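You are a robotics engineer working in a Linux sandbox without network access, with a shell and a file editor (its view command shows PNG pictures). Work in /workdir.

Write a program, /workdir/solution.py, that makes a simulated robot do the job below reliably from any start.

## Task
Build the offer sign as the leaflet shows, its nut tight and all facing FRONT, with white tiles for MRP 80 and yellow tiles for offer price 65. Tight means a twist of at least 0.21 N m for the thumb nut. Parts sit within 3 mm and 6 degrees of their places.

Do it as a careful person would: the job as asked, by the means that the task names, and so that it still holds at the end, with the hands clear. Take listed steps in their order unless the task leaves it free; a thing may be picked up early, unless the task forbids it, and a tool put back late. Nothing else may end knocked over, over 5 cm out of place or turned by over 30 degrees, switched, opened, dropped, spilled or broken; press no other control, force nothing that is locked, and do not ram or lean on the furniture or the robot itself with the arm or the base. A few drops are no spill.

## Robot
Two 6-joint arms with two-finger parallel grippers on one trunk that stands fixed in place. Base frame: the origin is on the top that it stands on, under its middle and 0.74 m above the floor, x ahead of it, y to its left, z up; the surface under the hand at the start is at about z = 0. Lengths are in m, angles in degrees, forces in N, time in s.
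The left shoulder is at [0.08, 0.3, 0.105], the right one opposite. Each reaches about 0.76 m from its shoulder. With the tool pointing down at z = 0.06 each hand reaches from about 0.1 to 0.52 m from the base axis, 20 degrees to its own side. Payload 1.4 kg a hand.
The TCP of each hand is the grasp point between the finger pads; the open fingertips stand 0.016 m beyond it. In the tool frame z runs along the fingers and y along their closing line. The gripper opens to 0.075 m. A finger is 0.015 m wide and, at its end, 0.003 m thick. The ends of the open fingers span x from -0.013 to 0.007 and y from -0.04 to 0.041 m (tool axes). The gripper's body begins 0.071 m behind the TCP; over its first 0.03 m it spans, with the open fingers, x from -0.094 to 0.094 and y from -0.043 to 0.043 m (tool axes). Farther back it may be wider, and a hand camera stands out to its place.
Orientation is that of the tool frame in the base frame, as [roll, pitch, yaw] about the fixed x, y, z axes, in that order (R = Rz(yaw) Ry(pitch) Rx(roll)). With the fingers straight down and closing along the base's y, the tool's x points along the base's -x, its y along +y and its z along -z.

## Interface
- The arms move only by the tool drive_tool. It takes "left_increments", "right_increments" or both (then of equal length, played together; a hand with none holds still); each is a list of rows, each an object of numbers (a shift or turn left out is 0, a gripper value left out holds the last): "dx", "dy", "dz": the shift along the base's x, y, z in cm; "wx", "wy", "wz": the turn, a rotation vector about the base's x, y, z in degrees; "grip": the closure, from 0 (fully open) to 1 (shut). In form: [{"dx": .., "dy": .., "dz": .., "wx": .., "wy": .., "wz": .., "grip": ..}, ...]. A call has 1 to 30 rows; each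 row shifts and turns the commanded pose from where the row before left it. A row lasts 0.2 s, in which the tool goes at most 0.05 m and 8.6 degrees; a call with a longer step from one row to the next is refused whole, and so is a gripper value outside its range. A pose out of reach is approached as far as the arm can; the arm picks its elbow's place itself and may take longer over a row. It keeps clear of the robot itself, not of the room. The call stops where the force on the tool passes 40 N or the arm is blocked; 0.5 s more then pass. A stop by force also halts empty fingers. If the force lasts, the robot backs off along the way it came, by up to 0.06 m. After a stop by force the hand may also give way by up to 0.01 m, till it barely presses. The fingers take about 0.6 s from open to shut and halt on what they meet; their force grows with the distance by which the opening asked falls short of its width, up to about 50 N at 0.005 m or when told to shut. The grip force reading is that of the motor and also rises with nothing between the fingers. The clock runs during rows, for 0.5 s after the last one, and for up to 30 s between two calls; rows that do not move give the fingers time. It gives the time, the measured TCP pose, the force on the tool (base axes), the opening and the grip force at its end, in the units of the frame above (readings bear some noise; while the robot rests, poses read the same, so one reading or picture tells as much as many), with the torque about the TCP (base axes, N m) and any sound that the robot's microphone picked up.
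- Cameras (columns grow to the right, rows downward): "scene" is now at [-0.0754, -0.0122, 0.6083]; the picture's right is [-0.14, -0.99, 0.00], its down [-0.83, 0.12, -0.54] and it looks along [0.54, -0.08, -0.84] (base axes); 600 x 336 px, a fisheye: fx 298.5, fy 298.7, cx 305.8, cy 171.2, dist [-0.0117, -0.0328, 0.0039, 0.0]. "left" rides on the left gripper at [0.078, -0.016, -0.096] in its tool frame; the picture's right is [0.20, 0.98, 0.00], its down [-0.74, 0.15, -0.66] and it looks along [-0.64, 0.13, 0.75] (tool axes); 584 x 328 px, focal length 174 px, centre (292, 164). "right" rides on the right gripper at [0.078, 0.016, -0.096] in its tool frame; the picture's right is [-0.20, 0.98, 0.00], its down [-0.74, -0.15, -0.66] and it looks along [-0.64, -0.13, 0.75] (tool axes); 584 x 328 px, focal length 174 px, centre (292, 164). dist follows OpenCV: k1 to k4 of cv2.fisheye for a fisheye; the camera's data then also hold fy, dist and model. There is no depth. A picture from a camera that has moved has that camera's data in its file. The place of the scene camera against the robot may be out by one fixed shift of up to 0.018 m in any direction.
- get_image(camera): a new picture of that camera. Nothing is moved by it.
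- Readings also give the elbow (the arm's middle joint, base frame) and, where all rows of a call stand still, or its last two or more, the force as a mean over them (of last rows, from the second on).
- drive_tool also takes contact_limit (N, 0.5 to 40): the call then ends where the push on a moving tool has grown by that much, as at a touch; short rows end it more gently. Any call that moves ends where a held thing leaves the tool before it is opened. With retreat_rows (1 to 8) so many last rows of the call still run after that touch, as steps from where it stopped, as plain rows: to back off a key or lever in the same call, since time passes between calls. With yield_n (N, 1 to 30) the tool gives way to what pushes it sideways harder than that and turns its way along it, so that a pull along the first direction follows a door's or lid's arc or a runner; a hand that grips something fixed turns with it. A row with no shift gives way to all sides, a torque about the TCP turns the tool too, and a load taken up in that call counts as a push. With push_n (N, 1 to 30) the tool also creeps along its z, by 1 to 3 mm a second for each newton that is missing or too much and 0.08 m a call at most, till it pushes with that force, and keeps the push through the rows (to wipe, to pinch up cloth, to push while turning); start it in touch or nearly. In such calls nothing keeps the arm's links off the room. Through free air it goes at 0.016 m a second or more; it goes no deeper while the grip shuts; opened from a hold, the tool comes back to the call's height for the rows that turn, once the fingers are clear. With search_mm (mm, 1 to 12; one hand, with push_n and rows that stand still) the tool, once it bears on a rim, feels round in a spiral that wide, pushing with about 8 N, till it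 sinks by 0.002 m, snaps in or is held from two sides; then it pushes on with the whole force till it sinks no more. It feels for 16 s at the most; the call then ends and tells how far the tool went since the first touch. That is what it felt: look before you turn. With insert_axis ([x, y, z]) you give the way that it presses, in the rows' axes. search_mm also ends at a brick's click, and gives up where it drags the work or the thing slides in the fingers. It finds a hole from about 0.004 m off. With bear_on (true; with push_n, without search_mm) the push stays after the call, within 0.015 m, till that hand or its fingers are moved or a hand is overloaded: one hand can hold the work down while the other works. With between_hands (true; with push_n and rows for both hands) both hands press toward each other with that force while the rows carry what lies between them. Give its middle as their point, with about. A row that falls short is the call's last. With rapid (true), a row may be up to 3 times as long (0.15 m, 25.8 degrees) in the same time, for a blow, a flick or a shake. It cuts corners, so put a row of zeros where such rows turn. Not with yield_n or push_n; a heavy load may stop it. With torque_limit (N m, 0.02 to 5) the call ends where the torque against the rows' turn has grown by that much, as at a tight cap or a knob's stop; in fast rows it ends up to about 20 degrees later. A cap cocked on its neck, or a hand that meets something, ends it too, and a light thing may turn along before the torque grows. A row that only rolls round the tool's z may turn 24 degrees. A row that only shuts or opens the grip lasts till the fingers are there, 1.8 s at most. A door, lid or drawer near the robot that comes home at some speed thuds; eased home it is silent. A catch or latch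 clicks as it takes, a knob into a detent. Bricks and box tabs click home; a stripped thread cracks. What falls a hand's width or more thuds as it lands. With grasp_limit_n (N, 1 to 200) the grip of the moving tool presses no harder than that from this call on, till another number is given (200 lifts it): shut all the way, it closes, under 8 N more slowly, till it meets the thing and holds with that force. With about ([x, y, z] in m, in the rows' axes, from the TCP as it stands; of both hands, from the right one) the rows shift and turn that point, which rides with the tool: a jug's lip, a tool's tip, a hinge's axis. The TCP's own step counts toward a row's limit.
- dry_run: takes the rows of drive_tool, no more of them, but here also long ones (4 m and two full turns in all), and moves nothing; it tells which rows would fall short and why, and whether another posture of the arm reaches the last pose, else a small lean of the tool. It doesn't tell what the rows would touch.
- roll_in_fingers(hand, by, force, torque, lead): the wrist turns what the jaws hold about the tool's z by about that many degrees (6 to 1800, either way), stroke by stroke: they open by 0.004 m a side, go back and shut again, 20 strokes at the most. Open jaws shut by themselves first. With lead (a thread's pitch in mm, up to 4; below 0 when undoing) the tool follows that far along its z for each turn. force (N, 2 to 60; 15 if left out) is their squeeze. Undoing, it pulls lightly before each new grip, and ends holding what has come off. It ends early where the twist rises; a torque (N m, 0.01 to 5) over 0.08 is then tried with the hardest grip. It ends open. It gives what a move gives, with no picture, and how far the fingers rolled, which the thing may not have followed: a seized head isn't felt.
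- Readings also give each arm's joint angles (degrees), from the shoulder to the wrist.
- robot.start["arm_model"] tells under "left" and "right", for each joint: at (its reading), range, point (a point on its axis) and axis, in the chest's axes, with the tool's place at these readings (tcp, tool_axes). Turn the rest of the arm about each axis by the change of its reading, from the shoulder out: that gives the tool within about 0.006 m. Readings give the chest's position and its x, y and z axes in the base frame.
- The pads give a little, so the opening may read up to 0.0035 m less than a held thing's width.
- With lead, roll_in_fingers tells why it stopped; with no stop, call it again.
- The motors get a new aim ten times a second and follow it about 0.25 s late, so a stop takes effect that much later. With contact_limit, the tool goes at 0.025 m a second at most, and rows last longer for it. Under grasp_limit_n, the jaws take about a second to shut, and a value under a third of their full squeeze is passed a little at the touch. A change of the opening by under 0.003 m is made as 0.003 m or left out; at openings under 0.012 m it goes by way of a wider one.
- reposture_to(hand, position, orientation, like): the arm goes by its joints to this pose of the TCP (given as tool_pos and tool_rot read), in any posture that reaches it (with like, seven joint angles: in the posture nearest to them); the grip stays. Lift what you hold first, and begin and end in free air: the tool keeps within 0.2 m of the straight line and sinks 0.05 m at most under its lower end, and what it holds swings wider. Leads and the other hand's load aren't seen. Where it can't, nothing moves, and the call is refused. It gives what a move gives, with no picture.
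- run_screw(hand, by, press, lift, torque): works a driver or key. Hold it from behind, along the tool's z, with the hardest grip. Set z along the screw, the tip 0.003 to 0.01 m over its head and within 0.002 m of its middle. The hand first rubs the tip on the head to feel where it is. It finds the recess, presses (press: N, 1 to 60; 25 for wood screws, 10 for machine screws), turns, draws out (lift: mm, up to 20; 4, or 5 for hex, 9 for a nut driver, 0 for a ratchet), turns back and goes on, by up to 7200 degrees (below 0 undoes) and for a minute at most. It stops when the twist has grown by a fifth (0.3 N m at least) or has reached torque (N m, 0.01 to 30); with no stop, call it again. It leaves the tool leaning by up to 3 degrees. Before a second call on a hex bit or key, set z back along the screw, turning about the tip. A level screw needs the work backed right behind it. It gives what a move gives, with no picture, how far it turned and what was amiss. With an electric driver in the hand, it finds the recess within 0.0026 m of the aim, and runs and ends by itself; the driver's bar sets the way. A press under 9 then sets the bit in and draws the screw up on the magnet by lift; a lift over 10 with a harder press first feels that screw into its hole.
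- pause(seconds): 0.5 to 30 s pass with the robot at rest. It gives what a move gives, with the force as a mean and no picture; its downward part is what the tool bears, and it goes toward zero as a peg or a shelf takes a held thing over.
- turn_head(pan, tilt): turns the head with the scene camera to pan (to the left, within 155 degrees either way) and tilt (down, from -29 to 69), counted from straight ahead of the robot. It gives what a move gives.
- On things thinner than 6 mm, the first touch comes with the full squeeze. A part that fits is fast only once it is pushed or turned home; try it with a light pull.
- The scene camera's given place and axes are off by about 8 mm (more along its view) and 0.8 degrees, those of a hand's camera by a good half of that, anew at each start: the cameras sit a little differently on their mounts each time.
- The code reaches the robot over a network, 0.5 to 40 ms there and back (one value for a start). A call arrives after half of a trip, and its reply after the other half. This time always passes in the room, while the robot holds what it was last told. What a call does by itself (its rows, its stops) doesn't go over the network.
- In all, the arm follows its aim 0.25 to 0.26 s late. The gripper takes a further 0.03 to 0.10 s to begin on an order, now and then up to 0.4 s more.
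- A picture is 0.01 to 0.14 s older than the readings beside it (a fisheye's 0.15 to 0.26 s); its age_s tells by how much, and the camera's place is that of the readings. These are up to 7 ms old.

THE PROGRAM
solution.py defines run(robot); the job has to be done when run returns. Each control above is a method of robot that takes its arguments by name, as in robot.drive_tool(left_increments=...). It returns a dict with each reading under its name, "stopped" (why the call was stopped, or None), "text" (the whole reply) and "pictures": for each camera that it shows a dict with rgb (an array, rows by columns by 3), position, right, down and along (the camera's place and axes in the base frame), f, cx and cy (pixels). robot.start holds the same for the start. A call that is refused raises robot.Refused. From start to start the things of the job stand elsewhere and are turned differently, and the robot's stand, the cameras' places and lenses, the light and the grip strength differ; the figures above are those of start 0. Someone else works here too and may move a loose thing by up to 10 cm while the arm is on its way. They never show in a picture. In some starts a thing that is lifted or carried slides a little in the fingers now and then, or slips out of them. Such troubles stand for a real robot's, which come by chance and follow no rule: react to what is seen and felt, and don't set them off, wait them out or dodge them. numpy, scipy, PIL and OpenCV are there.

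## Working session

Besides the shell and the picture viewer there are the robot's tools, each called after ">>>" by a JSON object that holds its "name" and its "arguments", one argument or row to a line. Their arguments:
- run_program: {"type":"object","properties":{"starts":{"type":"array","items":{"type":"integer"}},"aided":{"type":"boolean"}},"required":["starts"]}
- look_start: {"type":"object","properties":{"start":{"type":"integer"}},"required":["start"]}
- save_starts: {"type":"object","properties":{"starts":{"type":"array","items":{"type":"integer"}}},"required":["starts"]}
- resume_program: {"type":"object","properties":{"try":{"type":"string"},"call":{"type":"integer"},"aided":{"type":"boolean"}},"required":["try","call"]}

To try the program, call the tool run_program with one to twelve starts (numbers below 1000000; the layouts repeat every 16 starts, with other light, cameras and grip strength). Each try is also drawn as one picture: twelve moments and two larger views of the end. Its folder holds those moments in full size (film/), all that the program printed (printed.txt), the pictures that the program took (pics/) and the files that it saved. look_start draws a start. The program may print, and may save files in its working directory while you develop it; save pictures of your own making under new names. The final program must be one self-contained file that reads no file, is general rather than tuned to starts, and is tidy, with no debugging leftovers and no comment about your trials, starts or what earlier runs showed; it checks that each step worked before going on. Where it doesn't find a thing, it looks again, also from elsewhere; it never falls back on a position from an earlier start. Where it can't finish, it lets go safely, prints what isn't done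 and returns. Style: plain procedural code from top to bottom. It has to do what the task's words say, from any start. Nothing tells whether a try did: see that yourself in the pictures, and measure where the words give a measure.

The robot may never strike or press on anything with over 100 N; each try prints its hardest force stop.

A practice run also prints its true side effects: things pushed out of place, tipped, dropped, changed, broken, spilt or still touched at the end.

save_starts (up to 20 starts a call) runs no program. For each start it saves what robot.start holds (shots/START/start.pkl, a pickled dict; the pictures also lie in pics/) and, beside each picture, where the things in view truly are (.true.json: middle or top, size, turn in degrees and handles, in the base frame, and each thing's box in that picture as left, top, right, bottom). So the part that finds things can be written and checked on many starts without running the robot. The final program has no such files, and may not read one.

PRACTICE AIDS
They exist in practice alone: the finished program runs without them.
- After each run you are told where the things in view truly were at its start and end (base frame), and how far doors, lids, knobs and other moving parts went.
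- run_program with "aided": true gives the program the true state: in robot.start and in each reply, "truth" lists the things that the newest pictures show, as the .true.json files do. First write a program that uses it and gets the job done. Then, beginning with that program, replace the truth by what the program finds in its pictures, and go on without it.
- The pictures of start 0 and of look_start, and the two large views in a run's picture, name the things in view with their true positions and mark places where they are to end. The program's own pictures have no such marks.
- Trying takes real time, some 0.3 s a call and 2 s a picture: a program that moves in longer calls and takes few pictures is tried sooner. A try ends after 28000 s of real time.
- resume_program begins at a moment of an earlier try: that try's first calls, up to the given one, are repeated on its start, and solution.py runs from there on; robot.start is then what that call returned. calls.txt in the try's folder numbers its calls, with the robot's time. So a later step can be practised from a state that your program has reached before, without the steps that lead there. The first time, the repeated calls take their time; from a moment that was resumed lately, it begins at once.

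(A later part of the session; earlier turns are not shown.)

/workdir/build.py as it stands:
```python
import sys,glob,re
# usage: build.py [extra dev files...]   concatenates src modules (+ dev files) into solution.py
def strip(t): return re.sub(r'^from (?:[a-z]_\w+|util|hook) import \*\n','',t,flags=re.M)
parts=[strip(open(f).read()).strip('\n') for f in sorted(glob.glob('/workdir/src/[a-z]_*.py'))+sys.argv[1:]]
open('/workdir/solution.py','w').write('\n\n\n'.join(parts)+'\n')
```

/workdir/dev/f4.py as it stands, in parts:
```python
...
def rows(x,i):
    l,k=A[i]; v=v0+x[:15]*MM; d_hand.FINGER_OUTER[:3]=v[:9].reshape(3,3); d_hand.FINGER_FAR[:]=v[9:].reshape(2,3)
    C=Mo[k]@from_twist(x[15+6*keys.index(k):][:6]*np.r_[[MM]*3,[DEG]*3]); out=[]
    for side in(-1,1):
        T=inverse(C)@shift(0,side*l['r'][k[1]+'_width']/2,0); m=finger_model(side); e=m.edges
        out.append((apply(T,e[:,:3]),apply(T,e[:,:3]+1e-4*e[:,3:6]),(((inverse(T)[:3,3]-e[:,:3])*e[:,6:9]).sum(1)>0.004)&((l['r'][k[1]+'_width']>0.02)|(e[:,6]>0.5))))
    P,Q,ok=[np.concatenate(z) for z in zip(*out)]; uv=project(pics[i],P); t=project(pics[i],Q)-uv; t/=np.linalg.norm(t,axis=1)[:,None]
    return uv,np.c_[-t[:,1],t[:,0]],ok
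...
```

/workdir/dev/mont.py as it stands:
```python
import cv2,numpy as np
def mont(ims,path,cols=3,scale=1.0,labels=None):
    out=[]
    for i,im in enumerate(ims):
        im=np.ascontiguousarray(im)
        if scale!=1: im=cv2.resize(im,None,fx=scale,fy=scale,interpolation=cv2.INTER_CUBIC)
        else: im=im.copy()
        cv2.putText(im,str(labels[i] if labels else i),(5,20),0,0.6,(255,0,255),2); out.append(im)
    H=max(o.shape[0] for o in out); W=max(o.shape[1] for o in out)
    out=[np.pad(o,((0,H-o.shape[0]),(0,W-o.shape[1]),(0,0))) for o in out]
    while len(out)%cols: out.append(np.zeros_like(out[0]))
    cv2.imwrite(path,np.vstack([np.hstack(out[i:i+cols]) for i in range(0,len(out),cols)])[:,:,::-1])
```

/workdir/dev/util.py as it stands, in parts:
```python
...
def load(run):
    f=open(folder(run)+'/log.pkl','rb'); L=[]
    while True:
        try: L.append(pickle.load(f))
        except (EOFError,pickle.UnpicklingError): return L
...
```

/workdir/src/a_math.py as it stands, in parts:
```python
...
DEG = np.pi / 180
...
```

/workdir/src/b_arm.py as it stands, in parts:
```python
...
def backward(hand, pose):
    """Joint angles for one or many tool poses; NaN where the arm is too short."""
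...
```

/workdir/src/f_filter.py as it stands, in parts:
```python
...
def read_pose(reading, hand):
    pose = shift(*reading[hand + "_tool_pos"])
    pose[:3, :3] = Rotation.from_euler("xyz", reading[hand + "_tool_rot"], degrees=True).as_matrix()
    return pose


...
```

```bash
cd /workdir && cat > dev/n.sh <<'E'
#!/bin/bash
# n.sh run start [from to]
f=$(ls -d /workdir/runs/0*$1_start$2)/notes.txt
if [ -z "$3" ]; then grep -v "look\|found\|read tile\|CHECK\|slid\|stroke [a-z]* -75 0.[01]" $f | sed 's/  */ /g' | cut -c1-150
else awk -v a=$3 -v b=$4 '{n=substr($1,2)+0; if(n>=a&&n<=b)print}' $f | sed 's/  */ /g' | cut -c1-170; fi
E
chmod +x dev/n.sh; dev/n.sh 23 1 | head -120
```

```text
#22 26s rail front 1 0.969 0.312
#22 26s SETBACK the rail's lettering can't be made out
#27 33s rail front 1 0.874 0
#28 35s site 635 [ 233.9 -62.2 0. -0. -0. -111.5] 0.652 2.02 []
#28 35s SLIDE right [ 0. 0. 82. 0. 0. 150.] [ 233.9 -62.2 -0. -0. 0. -111.5]
#48 48s foot foot err [ 3.9 -0.3 0. 0.1] [-6.9 12.3 0. 0. 0. -1.4]
#50 51s site 0 [ 247.9 -60.3 0. 0. 0. -112.9] 0.0168 1.42 []
#50 51s PICK column right 1 [ 0. 0. 58. 20.6 -30.8 65.3]
#58 56s lifted right F=[ 0. -0.3 -5.3] T=[0.04, -0.04, -0.01] w=24.8
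#69 66s lined column [ 0.2 -1.2 -0.6 -1.3 -0.6 -2.1] err [ 3.4 0.7 0.4 -0. ]
#81 73s lined column [ 0.2 -0.2 0.1 -1.1 -0.4 -2. ] err [ 3.3 0.3 1.1 -0. ]
#82 74s dip right [-0.3 0.2 -5.9 -1.3 -1.6 -2. ] F=[-1.8 -1.4 -1.6] T=[0.0, -0.02, 0.05] w=24.8
#84 76s lower right -14.8 [ 0.7 0.4 -15.5 -0.3 -0.3 -0.7] [0. 0. 0.] F=[3.8 3.7 3.8] T=[-0.06, 0.09, -0.12] w=24.8
#85 77s lower right -24.5 [ 0.4 0.1 -19.5 0. 0.9 -0.1] [0. 0. 0.] F=[1.5 2.1 4.2] T=[-0.06, 0.07, -0.12] w=24.8
#86 78s lower right -28.5 [ 0.7 0.8 -27.5 -0. -0.1 -0.1] [0. 0. 0.] F=[-0.4 -0.3 2.3] T=[-0.04, 0.1, -0.04] w=24.8
#87 79s lower right -52.5 [ 0.9 0.2 -52.8 -0.1 -0.3 -0.1] [0. 0. 0.] F=[3.7 3.8 3. ] T=[-0.09, 0.07, 0.06] w=24.8
#88 80s lower right -77.8 [ 0.6 0.4 -77.7 -0.1 -0. -0.1] [0. 0. 0.] F=[3.8 3.9 2.5] T=[-0.08, 0.01, 0.08] w=24.8
#89 81s lower right -103 [ 0.5 0.4 -102.5 -0.1 -0.4 -0.1] [0. 0. 0.] F=[ 0.3 -0.1 2.9] T=[-0.06, 0.11, 0.07] w=24.8
#90 83s lower right -123 [ -0.3 1. -119.6 0. 0.1 -0.1] [0. 0. 0.] F=[ 0.4 -0.1 5.8] T=[-0.2, 0.17, 0.04] w=24.8
#95 85s placed column [-0.1 0.4 0.6 -0.4 -0.1 0. ] err [ 3.4 -0.4 0.6 -0. ]
#98 88s PICK rail right 1 [ 0. 0. 22.5 11. -0. 179.7]
#109 96s lifted right F=[-3.8 -1.9 -4.5] T=[0.02, -0.11, -0.01] w=27.8
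#124 111s lined rail [ 0.3 -0.5 -1.8 -1.2 -0.2 -0.1] err [ 3.2 -0.5 0.2 0.1]
#129 114s lined rail [-0.2 -0.3 -0.6 -1.1 0.1 -0.3] err [ 3.6 -0.2 0.4 -0.1]
#130 116s dip right [-0.6 -0. -6.5 -1.3 -1.1 -0.4] F=[-2.4 -2.3 -1.6] T=[0.01, 0.02, 0.05] w=27.8
#132 118s lower right -15.7 [ 0.6 1.2 -16. -0.4 -0.1 -0.6] [0. 0. 0.] F=[5.2 4.9 2.6] T=[0.0, 0.09, 0.08] w=27.8
#133 119s lower right -25 [ 0.2 1.1 -16.4 0.2 1.1 -0.4] [0. 0. 0.] F=[4.5 4.3 7. ] T=[-0.01, 0.13, -0.05] w=27.8
#134 121s lower right -22.4 [ -0. 0.6 -16.6 0.6 0.9 -0.4] [-0.39 -1.96 0. ] F=[-1.5 -4.4 4.5] T=[0.03, 0.03, 0.09] w=27.8
#135 122s lower right -22.6 [ 0.2 0.9 -16.7 0.5 0.9 -0.3] [2.02 1.48 0. ] F=[-2.3 -1.1 5.9] T=[0.0, -0.06, -0.08] w=27.8
#136 123s lower right -22.7 [ -0.6 0.6 -16.2 0.3 0.1 -0.2] [-2.98 0.33 0. ] F=[-4.6 -6.4 0.1] T=[-0.03, -0.05, -0.05] w=27.8
#137 124s lower right -22.2 [ -0.1 0.2 -16. 0.4 0.9 -0.2] [ 2.3 -2.63 0. ] F=[5.1 4.2 6. ] T=[-0.05, 0.01, 0.07] w=27.8
#138 125s lower right -22 [ 0. 1.4 -16.7 -0.2 1.1 -0.3] [0.09 4. 0. ] F=[-3.3 -1.3 5.3] T=[-0.03, -0.02, -0.06] w=27.8
#139 127s lower right -22.7 [ -0.5 0.6 -16.1 0.7 0.2 -0.6] [-3.11 -3.25 0. ] F=[-3.4 -7. 0.1] T=[0.04, 0.0, 0.08] w=27.8
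#139 127s NOT IN rail [-16.05]
#148 136s lined rail [-0.4 -0.1 0.3 0.1 -0.7 -0.2] err [ 3.9 -0.3 0.3 0. ]
#154 140s lined rail [-0.4 0. 0.3 0.1 -0.7 -0.3] err [ 4. -0.4 0.3 -0.1]
#155 141s dip right [-0.8 0.5 -7.5 -0.2 -2.2 -0.3] F=[-3.8 -3.9 -3.3] T=[0.06, -0.04, 0.01] w=27.8
#157 143s lower right -16.6 [ 0.6 -0.4 -15.7 -0.3 -0.3 -0.5] [0. 0. 0.] F=[3.3 6.6 3.6] T=[-0.06, -0.01, -0.06] w=27.8
#158 144s lower right -24.7 [ -0.4 0.4 -20.9 0.2 0.7 -0.3] [0. 0. 0.] F=[2.4 3.9 2.8] T=[0.0, 0.11, -0.08] w=27.8
#159 146s lower right -45.9 [ -1. 0.9 -46.9 -0.1 -0.4 -0.3] [0. 0. 0.] F=[-0.1 0.2 1.9] T=[-0.05, 0.09, -0.05] w=27.8
#160 147s lower right -53 [ -0.9 0.8 -49.5 0.1 0.2 -0.2] [0. 0. 0.] F=[3.8 4.7 4.2] T=[-0.05, 0.11, -0.03] w=27.8
#165 152s placed rail [-0.2 0.3 0.2 -0.4 -0.1 -0.2] err [ 3.6 -0.3 0.2 -0.1]
#168 156s PICK nut right 1 [ 0. 0. 19.5 4.1 -6.2 67.4]
#176 162s lifted right F=[-0.2 -0.2 -4.1] T=[0.04, 0.01, -0.04] w=30.6
#181 169s SETBACK the nut can't be made out in the fingers
#187 178s SETBACK the nut can't be made out in the fingers
#199 192s lined nut [ 0.3 -0.3 0.5 -0.7 -1.3 -0.8] err [ 3.3 -0.9 0.5 0. ]
#211 200s lined nut [ 0. -0.2 -0.2 -0.8 -1.4 -0.8] err [ 3.4 -0.7 0.8 0. ]
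#212 201s dip right [ 0.5 -0.1 -6.9 -1.2 -2.9 -0.8] F=[-1.9 -2.2 -0.4] T=[-0.03, 0.01, -0.04] w=30.6
#214 203s lower right -12 [ 0.4 -0. -7.7 0.1 0.4 -0.4] [0. 0. 0.] F=[4.1 6.3 6.4] T=[-0.53, 0.05, -0.08] w=30.6
#219 207s placed nut [ 0. -0.1 1.2 -0.1 -0. 0. ] err [ 3.6 -0.5 1.2 -0. ]
#322 400s stroke right -75 0.21 F=[2.9 3.3 0.9] T=[0.37, -0.06, 0.21] w=30.8
#328 414s stroke right -25 0.41 F=[5.5 5.6 3.2] T=[0.15, 0.13, 0.41] w=30.8
#336 425s stroke right 24 0.63 F=[-3.3 -2.2 -2. ] T=[-0.08, -0.18, 0.63] w=30.1
#343 433s nut nut [ -0. -0. 119.8 -0. 0. -0. ] [-0.3 0.5 86.4 -0.3 -0. -0.3] err [ 3.7 -0.8 -0.2 -0. ]
#345 437s PICK tile 2 right 1 [ 0. 0. 53. 21.9 -0. 178.7]
#356 446s lifted right F=[-0.2 0.5 -3.9] T=[-0.07, -0.05, -0.04] w=11.0
#374 467s lined tile 2 [ 1.5 0.4 -2.1 -2.6 -2.1 0.8] err [ 2.3 -0.6 0.2 -0.4]
#386 475s lined tile 2 [ 0.2 -0.1 2.1 -2.8 -1.1 -0.9] err [ 2.3 -0.2 0.4 -0.1]
#398 484s lined tile 2 [ 0.5 0.2 0.8 -1.1 -1.4 -0.9] err [ 3.6 -0.6 0.2 -0.1]
#399 485s dip right [ 0.7 0.3 -3.4 -1.2 -2.1 -0.9] F=[-3.1 -3.4 -1.4] T=[0.04, -0.08, 0.08] w=11.0
#401 488s lower right -11.8 [ 0.4 2.2 -12.7 -0. -0.3 -0.6] [0. 0. 0.] F=[6.4 7.4 4.5] T=[-0.01, 0.08, -0.04] w=11.0
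#402 489s lower right -19 [ -0.5 1.1 -18.5 -0. -0.1 -0.2] [0. 0. 0.] F=[6. 6.9 4.4] T=[-0.06, 0.0, -0.1] w=11.0
#407 492s placed tile 2 [0. 0. 0. 0. 0. 0.] err [-12.2 -33.9 117.3 179.7]
#410 497s PICK tile 0 right 1 [ 0. 0. 44. 43.5 -0. 174.7]
#421 508s lifted right F=[-0.1 -0.4 -4. ] T=[0.07, -0.06, 0.02] w=11.0
#438 526s lined tile 0 [ 0.2 0.4 -0.1 -1. -0.6 -0.5] err [ 3.4 -0. -0.8 0.3]
#450 536s lined tile 0 [ 0.1 1. 0.5 -1.4 -0.5 -0. ] err [ 2.9 -0.2 -1.1 -0.2]
#462 544s lined tile 0 [ 0.1 0.4 0.9 -1.9 -0.4 -0.3] err [ 2.4 0.1 -0.7 -0.6]
#474 552s lined tile 0 [-0.1 0.3 -0.1 -2.3 -0.5 -0.2] err [ 2.4 0.3 -0.7 -0.5]
#485 560s dip right [-0.4 -0. -2.8 -1.8 -1.2 -0.8] F=[-1.3 -1.4 0.4] T=[0.0, 0.03, -0.03] w=11.0
#487 563s lower right -11.8 [ -0.8 0.5 -11.2 0.1 -0. -0.1] [0. 0. 0.] F=[4.5 4.2 3.6] T=[-0.04, 0.13, -0.07] w=11.0
#488 563s lower right -19 [ -0.7 -0.6 -19.1 -0.1 0.2 0.1] [0. 0. 0.] F=[4.9 4.4 3.1] T=[-0.09, 0.01, -0.1] w=11.0
#493 567s placed tile 0 [0. 0. 0. 0. 0. 0.] err [ -9.7 -49.7 108.3 179.7]
#496 571s PICK tile 4 right 1 [ 0. 0. 53. 11. -0. 179.7]
#504 579s lifted right F=[ 0.1 0.4 -3.9] T=[-0.04, -0.05, -0.05] w=11.0
#521 597s lined tile 4 [ 0.8 1. -0.6 -1.4 0.8 -0.3] err [ 2.6 0.6 -1.2 0.6]
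#533 605s lined tile 4 [ 0.8 1.6 -0.4 -1.5 1. 0. ] err [ 3.1 1.3 -1. -0.1]
#545 614s lined tile 4 [ 0.3 0.2 -0.4 -1.8 1.1 -0.2] err [ 3. 1.3 -1. 0.6]
#557 623s lined tile 4 [ 0.6 0.9 -0.2 -1.7 1.2 0.1] err [ 2.5 0.8 -0.8 -0. ]
#565 628s dip right [-0.1 0. -5.2 -0.7 -0.4 0.6] F=[-2.2 -0.8 -0. ] T=[-0.01, 0.04, 0.0] w=11.0
#567 631s lower right -14.3 [ -1.8 2.9 -15. 0.3 0.4 -0.2] [0. 0. 0.] F=[4.6 3.3 3.6] T=[-0.02, 0.04, 0.06] w=11.0
#572 635s placed tile 4 [0. 0. 0. 0. 0. 0.] err [-0. -1.2 88.4 -0.2]
#575 640s PICK tile 3 right 0.956 [ 0. 0. 53. 11. -0. 179.7]
#586 650s lifted right F=[ 0.2 0.3 -3.9] T=[0.08, -0.04, 0.02] w=11.0
#595 663s lined tile 3 [-0. 0. -0.8 -0.2 -1. -0.4] err [ 3.3 -0.9 -0.3 0.6]
#597 665s lined tile 3 [-0.1 0.1 -0.9 -0.2 -1. -0.4] err [ 3.4 -0.9 -0.4 0.6]
#598 666s dip right [ 0.2 1.7 -5.8 -0.6 -2.4 -0.8] F=[-3. -0.8 -0.9] T=[-0.01, -0.01, -0.06] w=11.0
#600 669s lower right -14.8 [ -1.7 1.5 -15.2 -0. 0.2 -0.2] [0. 0. 0.] F=[4.1 3. 3.2] T=[-0.06, 0.03, -0.06] w=11.0
#605 672s placed tile 3 [0. 0. 0. 0. 0. 0.] err [ 26.3 73.2 129.5 62.9]
#608 677s PICK header left 1 [-50. 0. 95. 0. -35. 0.]
#617 685s lifted left F=[-2.7 2.4 -5.2] T=[-0.05, -0.05, 0.07] w=7.4
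#634 704s lined header [-0.1 1.2 -0.2 -0.1 0.5 0.1] err [ 3.5 0.5 -0.3 0. ]
#646 713s lined header [-0.5 0.3 -0.3 -0.2 0.5 0.2] err [3.9 0.2 0.6 0.1]
#656 721s lined header [ 0.1 0.6 0.4 -0. 0.4 0.1] err [ 4. -0.5 0.2 0. ]
#663 725s lined header [-0.2 0.6 0.2 -0.1 0.4 0.2] err [ 4.1 -0.2 0. 0.1]
#669 730s dip left [ 0.1 0.7 -3.7 -0.6 0.7 0.2] F=[-2.8 2.3 -2. ] T=[0.02, -0.02, -0.01] w=7.4
#671 732s lower left -12.9 [ 0.2 1.7 -15.4 -0.3 0.3 0.2] [0. 0. 0.] F=[ 6.1 -5.2 4.1] T=[0.13, 0.02, 0.07] w=7.4
#676 737s placed header [0. 0. 0. 0. 0. 0.] err [ 1.6 1.7 38.4 -0.1]
```

```bash
cd /workdir && for k in 13 12 1 0 2; do echo == $k; grep "stroke\| nut nut\|placed nut\|placed rail" runs/023_start$k/notes.txt | sed 's/  */ /g' | cut -c1-150 | (head -3; echo ..; tail -5); done; cat dev/lg.py; cat dev/vw.py; cat dev/util.py
```

```text
== 13
#100 95s placed rail [ 0.1 -0.2 0. 0.4 0.1 -0.1] err [ 2.4 2. 0. -0.2]
#140 135s placed nut [-0.1 -0. 1.1 0.2 0. -0. ] err [ 2.1 2.8 1.1 -0. ]
#152 150s stroke left -75 0.13 F=[ 2.6 -6.3 3.3] T=[-0.19, -0.18, 0.13] w=30.4
..
== 12
#153 155s placed rail [ 0.5 0.4 -0.4 -0.5 0.1 -0.1] err [ 1.8 1.6 -0.4 0.1]
#192 187s placed nut [ 0.1 -0. -0.1 -0.2 0. -0. ] err [ 1.5 1.4 -0. 0. ]
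#204 202s stroke right -75 0.07 F=[1.6 4.8 2.8] T=[0.11, 0.01, 0.07] w=30.7
..
== 1
#165 152s placed rail [-0.2 0.3 0.2 -0.4 -0.1 -0.2] err [ 3.6 -0.3 0.2 -0.1]
#219 207s placed nut [ 0. -0.1 1.2 -0.1 -0. 0. ] err [ 3.6 -0.5 1.2 -0. ]
#231 222s stroke right -75 0.11 F=[4. 4.6 2.2] T=[0.33, -0.08, 0.11] w=31.1
..
== 0
#181 163s placed rail [ 0.1 0.2 0.5 -0.5 -0.1 -0.2] err [-1.8 3.4 0.5 -0. ]
#225 203s placed nut [-0.1 -0. 0.9 -0.1 -0. -0. ] err [-1. 3.6 0.9 0. ]
#238 218s stroke right -75 0.09 F=[2.4 4. 1.8] T=[0.39, 0.02, 0.09] w=30.4
..
== 2
#252 233s placed rail [ 0.3 0.4 -0. -0.4 -0.1 0.1] err [17.7 0.1 -0. 0.7]
#294 283s placed nut [ 0.1 0. 0.5 -0.1 0.1 -0. ] err [17.7 -0.2 0.5 -0. ]
#307 299s stroke right -75 0.07 F=[2.1 5.4 2.7] T=[0.17, -0.06, 0.07] w=30.8
..
from util import *
L=load(sys.argv[1]); a,b=int(sys.argv[2]),int(sys.argv[3])
for it in L:
    if a<=it['n']<=b and it['name']!='get_image':
        r=it['reply']; A=it['args']; h=A.get('hand') or ('left' if 'left_increments' in A else 'right')
        rows=A.get(h+'_increments',[]); tot=np.array([[x.get(k,0) for k in('dx','dy','dz','wx','wy','wz')] for x in rows]).sum(0)*[10,10,10,1,1,1] if rows else ''
        ex=[l for l in r['text'].split('\n') if not l.startswith(('left_','right_','time_s','chest','head pan')) and 'joints allow' not in l]
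        print(it['n'],h[0],len(rows),tot,'p',np.array(r[h+'_tool_pos'])*1e3,'q',backward(h,read_pose(r,h))/DEG,'F',np.array(r.get(h+'_mean force',r[h+'_wrist_force'])).round(1),r['stopped'] or '',' '.join(ex)[:int(sys.argv[4]) if len(sys.argv)>4 else 150])
from util import *
note=lambda *a:None
ims=[]
for spec in sys.argv[1].split('+'):
    run,ns=spec.split(':'); L={it['n']:it for it in load(run)}
    for n in map(int,ns.split(',')):
        while L[n]['name']!='get_image': n+=1
        it=L[n]; s=state(it); c,p=picture(it); pic=SimpleNamespace(rgb=p['rgb']); fits={}
        if c+' camera' in s.things and len(sys.argv)<3:
            pic=prepare(s,c,p)
            if c in HANDS and s.arms[c].width>0.03 and not held_by(s,c): fit_fingers(s,pic,c)
            fits=fit_picture(s,pic); print(n,c,fitline(fits))
        im=overlay(pic,fits,2); cv2.putText(im,f'{run} {n}',(5,25),0,.8,(255,0,255),2); ims.append(im)
if len(ims)>1:
    W=876 if len(ims)<=4 else 584; cols=2 if len(ims)<=4 else 3
    ims=[cv2.resize(im,(W,W*328//584),interpolation=cv2.INTER_AREA) for im in ims]
    ims+=[0*ims[0]]*(-len(ims)%cols); ims=[np.vstack([np.hstack(ims[k:k+cols]) for k in range(0,len(ims),cols)])]
cv2.imwrite('/workdir/v/a.png',ims[0][...,::-1])
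import sys,pickle,time,glob,re,os
from mont import mont
_src=[re.sub(r'^from (?:[a-z]_\w+) import \*\n','',open(f).read(),flags=re.M) for f in sorted(glob.glob('/workdir/src/[a-z]_*.py'))+['/workdir/dev/hook.py']]
for _f,_t in zip(sorted(glob.glob('/workdir/src/[a-z]_*.py'))+['/workdir/dev/hook.py'],_src): exec(compile(('\n' if 'a_math' not in _f and 'hook' not in _f else '')+_t,_f,'exec'))
def overlay(pic,fits,scale=2):
    im=cv2.resize(pic.rgb.astype(np.uint8),None,fx=scale,fy=scale,interpolation=cv2.INTER_CUBIC)
    for n,f in fits.items():
        if f is None: continue
        ok=fits_well(f)
        for p,g in zip(f.edges.pixel,f.found):
            p=(p+0.5)*scale-0.5
            cv2.circle(im,(int(p[0]*16),int(p[1]*16)),max(16,scale*5),((0,255,255) if g else (0,0,255)) if ok else ((255,160,0) if g else (255,0,255)),-1,cv2.LINE_AA,4)
    return im
def folder(run):
    run=str(run); a,_,b=run.partition('/')
    return sorted(glob.glob(f'/workdir/runs/{int(a):03d}_start{b or "*"}'))[0]
def load(run):
    f=open(folder(run)+'/log.pkl','rb'); L=[]
    while True:
        try: L.append(pickle.load(f))
        except (EOFError,pickle.UnpicklingError): return L
def picture(item):
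    (c,p),=item['reply']['pictures'].items(); return c,{**p,'rgb':cv2.imdecode(p['rgb'],1)}
def state(item): return thaw(item['state'])
def ck(run,label): return thaw(pickle.load(open(folder(run)+f'/ck_{label}.pkl','rb'))[0])
```

```bash
cd /workdir && for k in 13 12 1 0 2; do echo == $k; grep "stroke\| nut nut\|placed nut\|placed rail" runs/023_start$k/notes.txt | sed 's/  */ /g' | cut -c1-150 | tail -5; done; dev/n.sh 23 1 336 346
```

```text
== 13
#236 298s stroke left -75 0.11 F=[ 2.1 -7.9 3.6] T=[0.04, -0.05, 0.11] w=30.4
#243 312s stroke left -75 0.12 F=[ 2.1 -8.1 4. ] T=[0.14, 0.07, 0.12] w=30.4
#249 323s stroke left -25 0.46 F=[ 3.9 -7.2 3.7] T=[-0.04, 0.02, 0.46] w=31.0
#255 328s stroke left 32 0.62 F=[-5.2 6.2 -0.3] T=[0.25, 0.07, 0.62] w=30.4
#262 334s nut nut [ -0. -0. 120.2 0. -0. -0. ] [-0.2 -0.2 86.2 -0. 0. -0.2] err [ 1.8 2.8 0.3 -0. ]
== 12
#288 369s stroke right -75 0.06 F=[-0.9 5. 1.7] T=[0.33, 0.03, 0.06] w=30.6
#295 387s stroke right -75 0.06 F=[0. 4.8 0.8] T=[0.33, 0.04, 0.06] w=30.6
#301 398s stroke right -25 0.3 F=[-2.1 5.3 2.5] T=[0.05, -0.14, 0.3] w=31.2
#306 403s stroke right 36 0.53 F=[1.6 3.3 1.7] T=[0.06, 0.16, 0.53] w=30.8
#313 410s nut nut [ 0. -0. 119.6 0. 0. 0. ] [ 0.7 0.8 85.5 0.1 -0. -0.2] err [ 1.7 1.8 -0.4 0. ]
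== 1
#315 383s stroke right -75 0.12 F=[3.6 4.9 2.5] T=[0.24, -0.14, 0.12] w=30.6
#322 400s stroke right -75 0.21 F=[2.9 3.3 0.9] T=[0.37, -0.06, 0.21] w=30.8
#328 414s stroke right -25 0.41 F=[5.5 5.6 3.2] T=[0.15, 0.13, 0.41] w=30.8
#336 425s stroke right 24 0.63 F=[-3.3 -2.2 -2. ] T=[-0.08, -0.18, 0.63] w=30.1
#343 433s nut nut [ -0. -0. 119.8 -0. 0. -0. ] [-0.3 0.5 86.4 -0.3 -0. -0.3] err [ 3.7 -0.8 -0.2 -0. ]
== 0
#322 368s stroke right -75 0.07 F=[3.9 4.1 1.9] T=[0.21, 0.06, 0.07] w=30.4
#329 383s stroke right -75 0.12 F=[3.9 3.6 2.4] T=[0.32, 0.05, 0.12] w=30.4
#335 395s stroke right -25 0.34 F=[1.8 4.7 2.5] T=[0.09, 0.04, 0.34] w=31.0
#340 399s stroke right 36 0.53 F=[-2.5 -4.7 -3.9] T=[0.18, -0.13, 0.53] w=30.7
#347 406s nut nut [ -0. -0. 120.4 -0. -0. -0. ] [ 0.2 0.5 86.2 0.1 -0. -0.4] err [-0.8 3.7 0.4 0. ]
== 2
#391 444s stroke right -75 0.07 F=[1.4 5.4 1.6] T=[0.21, -0.03, 0.07] w=31.1
#398 460s stroke right -75 0.08 F=[1.1 5.1 1.4] T=[0.26, -0.02, 0.08] w=31.3
#404 472s stroke right -25 0.31 F=[0.8 6. 3.5] T=[0.04, 0.09, 0.31] w=30.6
#413 481s stroke right 20 0.63 F=[-5.2 -6.6 0.2] T=[0.19, 0.03, 0.63] w=30.1
#420 489s nut nut [ 0. -0. 119.9 0. 0. 0. ] [ 0.8 0.5 86.1 0. -0. 0.1] err [17.3 -0.2 -0. -0. ]
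#336 425s stroke right 24 0.63 F=[-3.3 -2.2 -2. ] T=[-0.08, -0.18, 0.63] w=30.1
#340 429s look right foot:0.56 rail:0.00! stan:0.83 head:0.62 nut:0.66
#343 433s look right rail:0.06! stan:0.00! head:0.46 nut:0.83
#343 433s nut nut [ -0. -0. 119.8 -0. 0. -0. ] [-0.3 0.5 86.4 -0.3 -0. -0.3] err [ 3.7 -0.8 -0.2 -0. ]
#343 433s CHECKPOINT step3
#345 437s look scene foot:0.64 rail:0.00! rack:0.93 stan:0.98 nut:0.90 colu:0.53
#345 437s PICK tile 2 right 1 [ 0. 0. 53. 21.9 -0. 178.7]
```

```bash
cd /workdir/dev && cat > t1.py <<'E'
from util import *
for run,a,b,h in (('23/1',308,337,'right'),('23/2',392,414,'right'),('23/13',237,256,'left')):
    print(run)
    for it in load(run):
        if a<=it['n']<=b and it['name']!='get_image':
            r=it['reply']; q=backward(h,read_pose(r,h))/DEG
            print(it['n'],q.round(1),np.array(r[h+'_tool_pos'])*1e3,r[h+'_ft_torque'],r[h+'_wrist_force'],r[h+'_width'],r[h+'_gripper_force'])
E
python t1.py
```

```text
23/1
308 [44.1 10.1 90.3 79.6 -2.7 64. ] [241.6 -57.7 141.8] [0.29, -0.15, 0.08] [2.7, 3.8, 1.6] 0.0306 16.9
309 [44.2 10.1 90.3 79.6 -2.9 64. ] [241.2 -57.2 141.5] [0.16, -0.18, -0.17] [-3.6, -0.8, -1.1] 0.0306 16.6
310 [44.2 10.2 90.2 79.5 -2.8 64. ] [241.5 -57.  141.5] [0.01, 0.04, 0.0] [-1.1, 0.3, 0.6] 0.0455 0.1
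311 [ 59.5   9.8  90.2  79.2  -2.2 -69.3] [244.7 -55.3 139.6] [-0.09, 0.05, -0.07] [3.6, 4.6, 2.9] 0.0455 0.0
312 [ 59.6   9.8  90.4  79.4  -2.2 -69.5] [243.  -56.4 139.2] [-0.01, -0.05, -0.02] [3.8, 5.6, 2.6] 0.0308 16.7
313 [ 55.1  16.1  83.   81.4  -2.1 -24.9] [243.2 -59.1 138.8] [0.12, 0.29, 0.12] [-3.8, -6.3, 0.5] 0.0308 16.5
314 [48.7 16.5 82.6 81.7 -2.9 18.7] [242.1 -59.  140. ] [0.33, 0.07, 0.12] [4.0, 3.6, 2.2] 0.0308 16.2
315 [44.2 10.1 90.5 79.4 -2.6 64.1] [241.6 -57.6 140.6] [0.24, -0.14, 0.12] [3.7, 4.2, 1.4] 0.0306 16.8
316 [44.4 10.2 90.5 79.4 -2.6 64.2] [240.6 -57.  140.2] [0.07, -0.09, -0.05] [-2.9, -0.5, 0.0] 0.0306 16.6
317 [44.4 10.1 90.5 79.3 -2.7 64.2] [240.9 -56.9 140.2] [-0.04, 0.03, -0.02] [-0.1, -0.5, 0.6] 0.0458 0.0
318 [ 59.6  10.1  90.   78.8  -2.2 -69.3] [245.4 -52.9 138.9] [-0.01, 0.08, -0.09] [4.5, 5.6, 2.9] 0.0458 0.0
319 [ 59.7  10.   90.3  79.4  -2.4 -69.4] [242.6 -55.5 138.1] [0.04, 0.05, -0.02] [3.0, 3.8, 2.6] 0.0308 16.3
320 [ 55.1  16.4  82.8  81.4  -2.1 -25.2] [243.9 -58.2 137.8] [0.01, 0.23, 0.14] [-3.7, -4.3, -0.4] 0.0308 16.3
321 [48.7 16.4 82.9 81.2 -2.9 18.7] [242.7 -58.1 138.8] [0.34, 0.12, 0.1] [5.3, 4.6, 2.1] 0.0308 15.8
322 [44.2 10.7 90.  79.7 -2.4 63.3] [242.5 -57.9 139.8] [0.37, -0.06, 0.21] [3.6, 5.0, 1.4] 0.0308 16.7
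323 [44.5 10.5 90.3 79.5 -2.4 63.8] [241.2 -57.  139.1] [0.13, -0.15, -0.12] [-2.7, -3.3, 0.2] 0.0308 16.6
324 [44.3 10.6 90.1 80.5 -2.3 63.4] [239.2 -60.6 139.8] [0.03, -0.09, -0.07] [-3.6, -3.5, -0.6] 0.0455 0.1
325 [ 59.6  10.2  90.   78.9  -2.2 -69.4] [245.2 -53.1 138.4] [-0.06, 0.0, -0.04] [4.4, 5.2, 3.0] 0.0458 0.1
326 [ 59.6  10.   90.4  79.3  -2.6 -69.7] [242.6 -55.2 137.8] [0.02, 0.11, -0.08] [1.7, 2.6, 0.7] 0.0308 15.9
327 [ 55.2  16.3  83.   81.2  -2.1 -25.1] [243.7 -58.1 137.6] [0.07, 0.2, 0.11] [-4.5, -6.1, 0.3] 0.0308 16.4
328 [49.  16.2 83.1 80.9 -2.6 17.2] [243.  -58.2 138.8] [0.15, 0.13, 0.41] [6.1, 4.6, 2.8] 0.0308 16.9
329 [49.1 16.4 83.  81.  -2.6 17.1] [242.6 -57.9 138.2] [0.25, -0.01, -0.06] [-3.4, -3.9, 0.2] 0.0308 16.3
330 [49.1 16.4 83.  81.  -2.6 17.2] [242.4 -57.7 138.2] [-0.04, 0.05, -0.01] [-2.4, -2.7, -0.1] 0.0458 0.1
331 [ 56.9  14.9  84.6  80.1  -1.7 -36.9] [245.2 -55.3 137.8] [-0.05, 0.06, -0.06] [4.5, 6.4, 3.2] 0.0458 0.3
332 [ 56.9  14.9  84.6  80.4  -2.1 -37.1] [243.4 -55.6 137.9] [-0.05, -0.42, -0.04] [1.5, 3.8, 0.8] 0.0301 55.9
333 [ 56.7  14.8  84.6  80.4  -2.1 -36.1] [243.4 -56.4 137.9] [-0.12, -0.21, 0.39] [-1.2, -1.2, -4.8] 0.0301 56.0
334 [ 56.3  14.9  84.4  80.3  -2.2 -33.1] [243.3 -56.9 138.2] [-0.14, -0.19, 0.49] [-5.2, -5.1, -9.6] 0.0301 55.3
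335 [ 55.7  15.9  83.5  80.8  -2.2 -28.6] [243.5 -56.6 137.3] [-0.1, -0.17, 0.31] [-4.6, -5.7, -0.4] 0.0301 56.3
336 [ 55.4  15.9  83.3  80.8  -2.2 -26.6] [243.7 -56.9 138. ] [-0.08, -0.18, 0.63] [-2.2, -2.1, -3.6] 0.0301 56.0
337 [ 55.6  15.9  83.5  80.6  -2.1 -26.6] [243.4 -56.3 137.4] [0.1, -0.15, -0.01] [-2.4, -3.8, -0.5] 0.0301 56.3
23/2
392 [ 52.7  -5.1 106.1  83.5  -0.7  58.1] [ 153.7 -112.2  142.8] [0.13, -0.06, -0.04] [0.2, 2.4, 1.1] 0.0311 15.7
393 [ 52.7  -5.1 106.1  83.5  -0.7  58.1] [ 153.7 -112.2  142.8] [0.0, 0.07, -0.02] [1.1, 2.7, 1.3] 0.0463 0.1
394 [ 71.9  -5.5 106.2  83.6   0.4 -71.7] [ 167.3 -109.1  142.9] [0.05, 0.04, -0.05] [2.5, 3.9, 2.3] 0.0463 0.1
395 [ 72.   -5.7 106.4  83.7   0.4 -72.1] [ 167.  -110.   142.9] [0.0, 0.16, -0.06] [2.6, 4.2, 2.3] 0.0313 15.8
396 [ 66.4  -0.2 101.2  83.6  -0.2 -28.2] [ 163.7 -112.8  144.5] [-0.06, 0.18, 0.08] [-2.2, -6.0, -4.9] 0.0313 15.3
397 [ 58.5  -0.1 101.5  83.2  -0.7  14.8] [ 158.5 -114.   143.5] [-0.07, 0.06, 0.14] [1.1, 6.2, 3.2] 0.0313 16.1
398 [ 52.8  -5.3 106.6  83.4  -0.8  58.5] [ 152.6 -112.5  141.5] [0.26, -0.02, 0.08] [0.3, 3.9, 0.0] 0.0313 15.9
399 [ 52.7  -5.3 106.6  83.3  -1.1  58.6] [ 152.2 -111.8  141.7] [0.05, -0.04, -0.05] [-0.1, 1.6, -0.8] 0.0313 15.7
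400 [ 52.7  -5.3 106.6  83.3  -1.1  58.6] [ 152.2 -111.8  141.7] [-0.02, 0.04, -0.02] [-0.8, 1.2, -0.6] 0.0463 0.1
401 [ 72.   -5.7 106.3  83.6   0.4 -71.3] [ 166.6 -109.6  143.1] [0.08, 0.05, -0.07] [2.8, 5.1, 2.4] 0.0463 0.0
402 [ 72.1  -5.6 106.3  83.7   0.4 -71.8] [ 166.8 -109.8  142.9] [0.14, -0.08, -0.07] [0.9, 3.0, 0.6] 0.0313 16.1
403 [ 66.3  -0.  101.1  83.7  -0.3 -27.9] [ 163.6 -112.7  144.3] [0.07, 0.08, 0.11] [-3.0, -5.8, -4.3] 0.0311 15.9
404 [ 58.7   0.  101.3  83.1  -0.8  13. ] [ 159.2 -113.5  143.4] [0.04, 0.09, 0.31] [1.5, 5.0, 3.4] 0.0306 15.9
405 [ 58.7   0.1 101.3  83.2  -1.   13. ] [ 158.5 -113.6  143.7] [-0.23, -0.16, -0.02] [-2.2, 4.1, 2.5] 0.0306 15.5
406 [ 58.5   0.  101.3  83.1  -0.9  13.1] [ 159.5 -113.5  143.6] [-0.04, 0.09, -0.06] [0.8, 3.5, 2.2] 0.0455 0.1
407 [ 68.   -0.8 102.1  83.5   0.1 -40.5] [ 167.2 -111.6  143.5] [0.05, 0.04, -0.09] [3.4, 5.0, 2.5] 0.0455 0.1
408 [ 68.1  -0.8 102.2  83.7  -0.3 -40.5] [ 165.3 -112.1  143. ] [0.02, 0.01, -0.07] [3.1, 4.8, 1.6] 0.0302 52.7
409 [ 68.   -0.8 102.   83.6  -0.4 -39. ] [ 164.8 -111.4  143.3] [-0.07, 0.22, 0.34] [0.6, -1.4, -6.3] 0.0301 52.8
410 [ 67.6  -0.6 101.8  83.4  -0.1 -35.6] [ 164.9 -111.6  143.4] [-0.12, 0.11, 0.43] [-3.8, -4.8, -1.0] 0.0301 53.2
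411 [ 67.1  -0.3 101.5  83.4  -0.1 -32.1] [ 164.6 -111.8  143.5] [0.14, -0.09, 0.52] [-4.7, -6.1, 0.5] 0.0301 52.6
412 [ 66.5   0.1 101.2  83.4  -0.1 -28.8] [ 164.5 -112.2  143.5] [0.1, -0.1, 0.5] [-6.0, -5.4, -0.1] 0.0301 52.6
413 [ 66.    0.3 101.   83.5  -0.1 -25.9] [ 164.1 -112.4  143.6] [0.19, 0.03, 0.63] [-5.7, -6.4, -0.2] 0.0301 53.3
414 [ 65.9   0.3 101.1  83.6  -0.2 -26.1] [ 164.  -113.2  143.5] [-0.11, -0.22, 0.06] [-2.2, 1.6, 0.6] 0.0301 53.1
23/13
237 [-69.   14.6  84.4  79.7   3.3  66.6] [205.8   6.9 138.6] [0.17, 0.06, 0.01] [2.6, -6.1, 5.0] 0.0304 16.4
238 [-69.   14.6  84.8  79.5   3.2  66.6] [205.7   7.5 137. ] [0.03, 0.05, -0.03] [1.1, -3.4, 1.8] 0.0464 0.0
239 [-54.2  15.4  83.9  80.7   2.8 -67.7] [210.4   7.8 141.3] [0.08, 0.03, -0.08] [4.1, -7.1, 2.7] 0.0464 0.0
240 [-54.2  15.2  84.2  80.4   2.8 -68.4] [210.4   7.5 140.9] [0.17, 0.05, -0.05] [3.3, -4.4, 1.1] 0.0302 16.3
241 [-58.8  21.1  76.3  82.1   2.6 -24.2] [207.7   6.4 139.5] [0.19, -0.03, 0.1] [-4.2, 6.0, -0.6] 0.0302 16.3
242 [-64.9  21.1  76.   81.8   2.8  20.6] [206.3   5.2 138.8] [0.08, 0.0, 0.11] [4.3, -8.0, 3.8] 0.0302 16.5
243 [-69.2  14.5  84.7  79.3   3.2  66.5] [205.    6.2 138. ] [0.14, 0.07, 0.12] [1.9, -6.7, 4.1] 0.0304 16.8
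244 [-69.1  14.5  84.8  79.2   3.2  66.4] [205.4   6.4 137.7] [0.1, 0.04, -0.08] [2.0, -6.7, 5.2] 0.0304 16.5
245 [-69.   14.4  85.2  79.1   3.2  66.4] [205.3   7.1 136.6] [0.06, 0.09, -0.05] [2.3, -7.5, 3.9] 0.0464 0.0
246 [-54.5  14.9  84.4  80.5   2.7 -68.5] [208.4   7.8 141.6] [0.02, 0.1, -0.04] [4.6, -6.2, 3.9] 0.0464 0.1
247 [-54.5  14.8  84.5  80.4   2.7 -68.8] [208.6   7.4 141.6] [0.18, -0.01, -0.11] [3.4, -5.8, 3.4] 0.0307 16.0
248 [-58.9  20.9  76.5  82.4   2.6 -23.9] [206.6   7.9 140.2] [0.19, -0.09, 0.13] [-4.7, 6.3, 0.3] 0.0304 16.1
249 [-64.7  20.7  76.4  81.7   2.6  18.8] [205.8   6.8 139.5] [-0.04, 0.02, 0.46] [3.5, -7.5, 3.4] 0.031 18.4
250 [-64.5  20.7  76.4  81.6   2.7  18.8] [206.7   7.2 139.2] [0.09, 0.08, -0.06] [3.2, -7.6, 4.7] 0.031 18.0
251 [-64.5  20.8  76.6  81.5   2.7  18.7] [206.8   7.3 138. ] [0.06, 0.05, -0.07] [2.1, -4.8, 2.4] 0.0458 0.1
252 [-57.3  20.1  77.7  82.    2.7 -36. ] [208.4   6.9 140.1] [0.01, 0.08, -0.05] [3.2, -6.2, 2.3] 0.0458 0.1
253 [-57.2  19.9  78.   81.8   2.7 -36.2] [208.4   7.1 140.1] [0.3, 0.05, -0.11] [4.3, -7.3, 3.7] 0.0304 56.0
254 [-57.6  20.   77.9  82.1   2.7 -35.6] [206.3   7.2 139.6] [0.07, -0.28, 0.48] [-5.6, 7.5, -0.6] 0.0304 56.1
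255 [-57.9  20.4  77.4  82.2   2.7 -32.7] [206.2   7.  139.6] [0.25, 0.07, 0.62] [-3.3, 6.1, 0.1] 0.0304 55.6
256 [-57.7  20.5  77.3  82.1   2.8 -32.7] [207.9   7.  139.6] [0.17, 0.08, 0.0] [-0.1, -0.8, 0.8] 0.0304 56.5
```

```bash
cd /workdir && dev/n.sh 23 1 212 232; ls runs/023_start1/ runs/023_start1/film; grep -n "^32[0-9]\|^33[0-9]" runs/023_start1/calls.txt | cut -c1-200 | head -8
```

```text
#212 201s dip right [ 0.5 -0.1 -6.9 -1.2 -2.9 -0.8] F=[-1.9 -2.2 -0.4] T=[-0.03, 0.01, -0.04] w=30.6
#213 202s look left foot:1.00 rail:0.97 rack:0.76 colu:0.87 t1:0.70 t2:0.95
#214 203s lower right -12 [ 0.4 -0. -7.7 0.1 0.4 -0.4] [0. 0. 0.] F=[4.1 6.3 6.4] T=[-0.53, 0.05, -0.08] w=30.6
#218 206s look left foot:1.00 rail:0.97 rack:0.74 nut:0.97 colu:0.78 t1:0.70 t2:0.76
#219 207s look right foot:1.00 rail:0.80 rack:1.00 stan:0.88 head:0.73 nut:0.62 t3:0.96
#219 207s placed nut [ 0. -0.1 1.2 -0.1 -0. 0. ] err [ 3.6 -0.5 1.2 -0. ]
#223 211s look right foot:1.00 rail:1.00 stan:0.71 head:0.74 nut:0.80
#225 212s look right foot:0.97 rail:0.99 stan:0.76 head:0.88 nut:0.72
#231 222s stroke right -75 0.11 F=[4. 4.6 2.2] T=[0.33, -0.08, 0.11] w=31.1
runs/023_start1/:
calls.txt
ck_ail0.pkl
ck_ail1.pkl
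ck_der0.pkl
ck_e00.pkl
ck_e20.pkl
ck_e30.pkl
ck_e40.pkl
ck_nut0.pkl
ck_step0.pkl
ck_step1.pkl
ck_step2.pkl
ck_step3.pkl
ck_step4.pkl
ck_step5.pkl
ck_step6.pkl
ck_step7.pkl
ck_umn0.pkl
film
film.png
log.pkl
notes.txt
pics
printed.txt
solution.py

runs/023_start1/film:
00_0s.png
01_36s.png
02_76s.png
03_133s.png
04_208s.png
05_311s.png
06_465s.png
07_579s.png
08_699s.png
09_802s.png
10_920s.png
11_1064s.png
320:320 579.5 s drive_tool
321:321 582.2 s drive_tool
322:322 584.9 s drive_tool
323:323 586.1 s drive_tool
324:324 587.0 s drive_tool
325:325 593.2 s drive_tool
326:326 594.9 s drive_tool
327:327 597.6 s drive_tool
```

View /workdir/runs/023_start1/film.png

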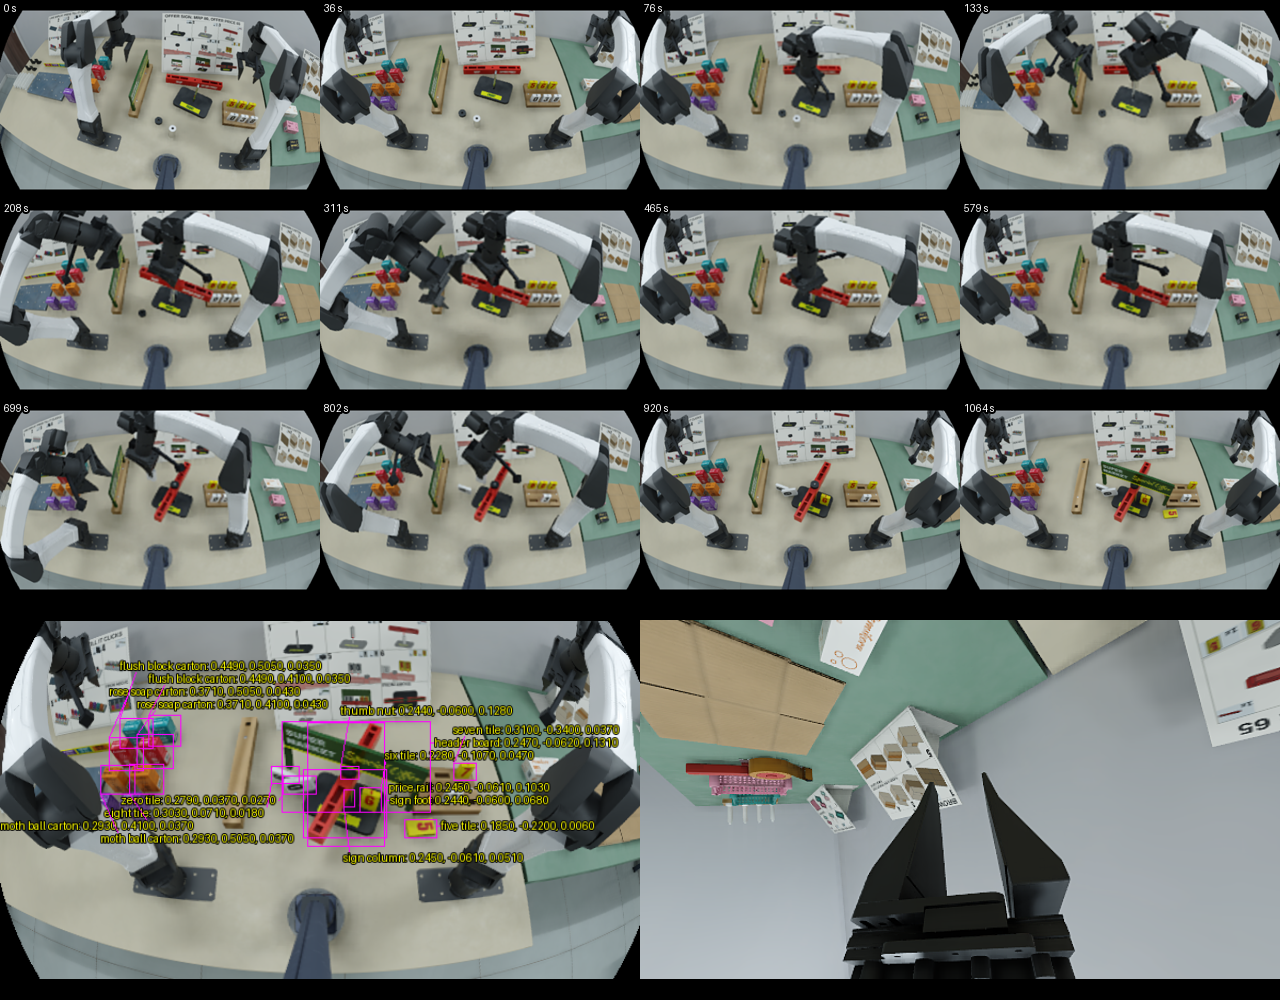

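```bash
cd /workdir && cat > dev/x_replay.py <<'E'
def run(robot):
    f=open('/workdir/runs/023_start1/log.pkl','rb'); L=[]
    while True:
        try: L.append(pickle.load(f))
        except EOFError: break
    def tr():
        r=robot.get_image(camera='scene')
        return [(t['name'][-4:],np.round(t['centre'],4).tolist(),t['yaw']) for t in r['truth'] if t['name'] in('price rail','thumb nut','sign column')]
    for it in L:
        if 318<it['n']<=338 and it['name']=='drive_tool':
            A=dict(it['args']); rows=A.pop('right_increments')
            for k in range(0,len(rows),4):
                r=robot.drive_tool(right_increments=rows[k:k+4],**A)
                print(it['n'],k,round(r['right_joint angles'][-1]),r['right_ft_torque'][2],tr())
E
python build.py dev/hook.py dev/x_replay.py
```

```text
(no output)
```

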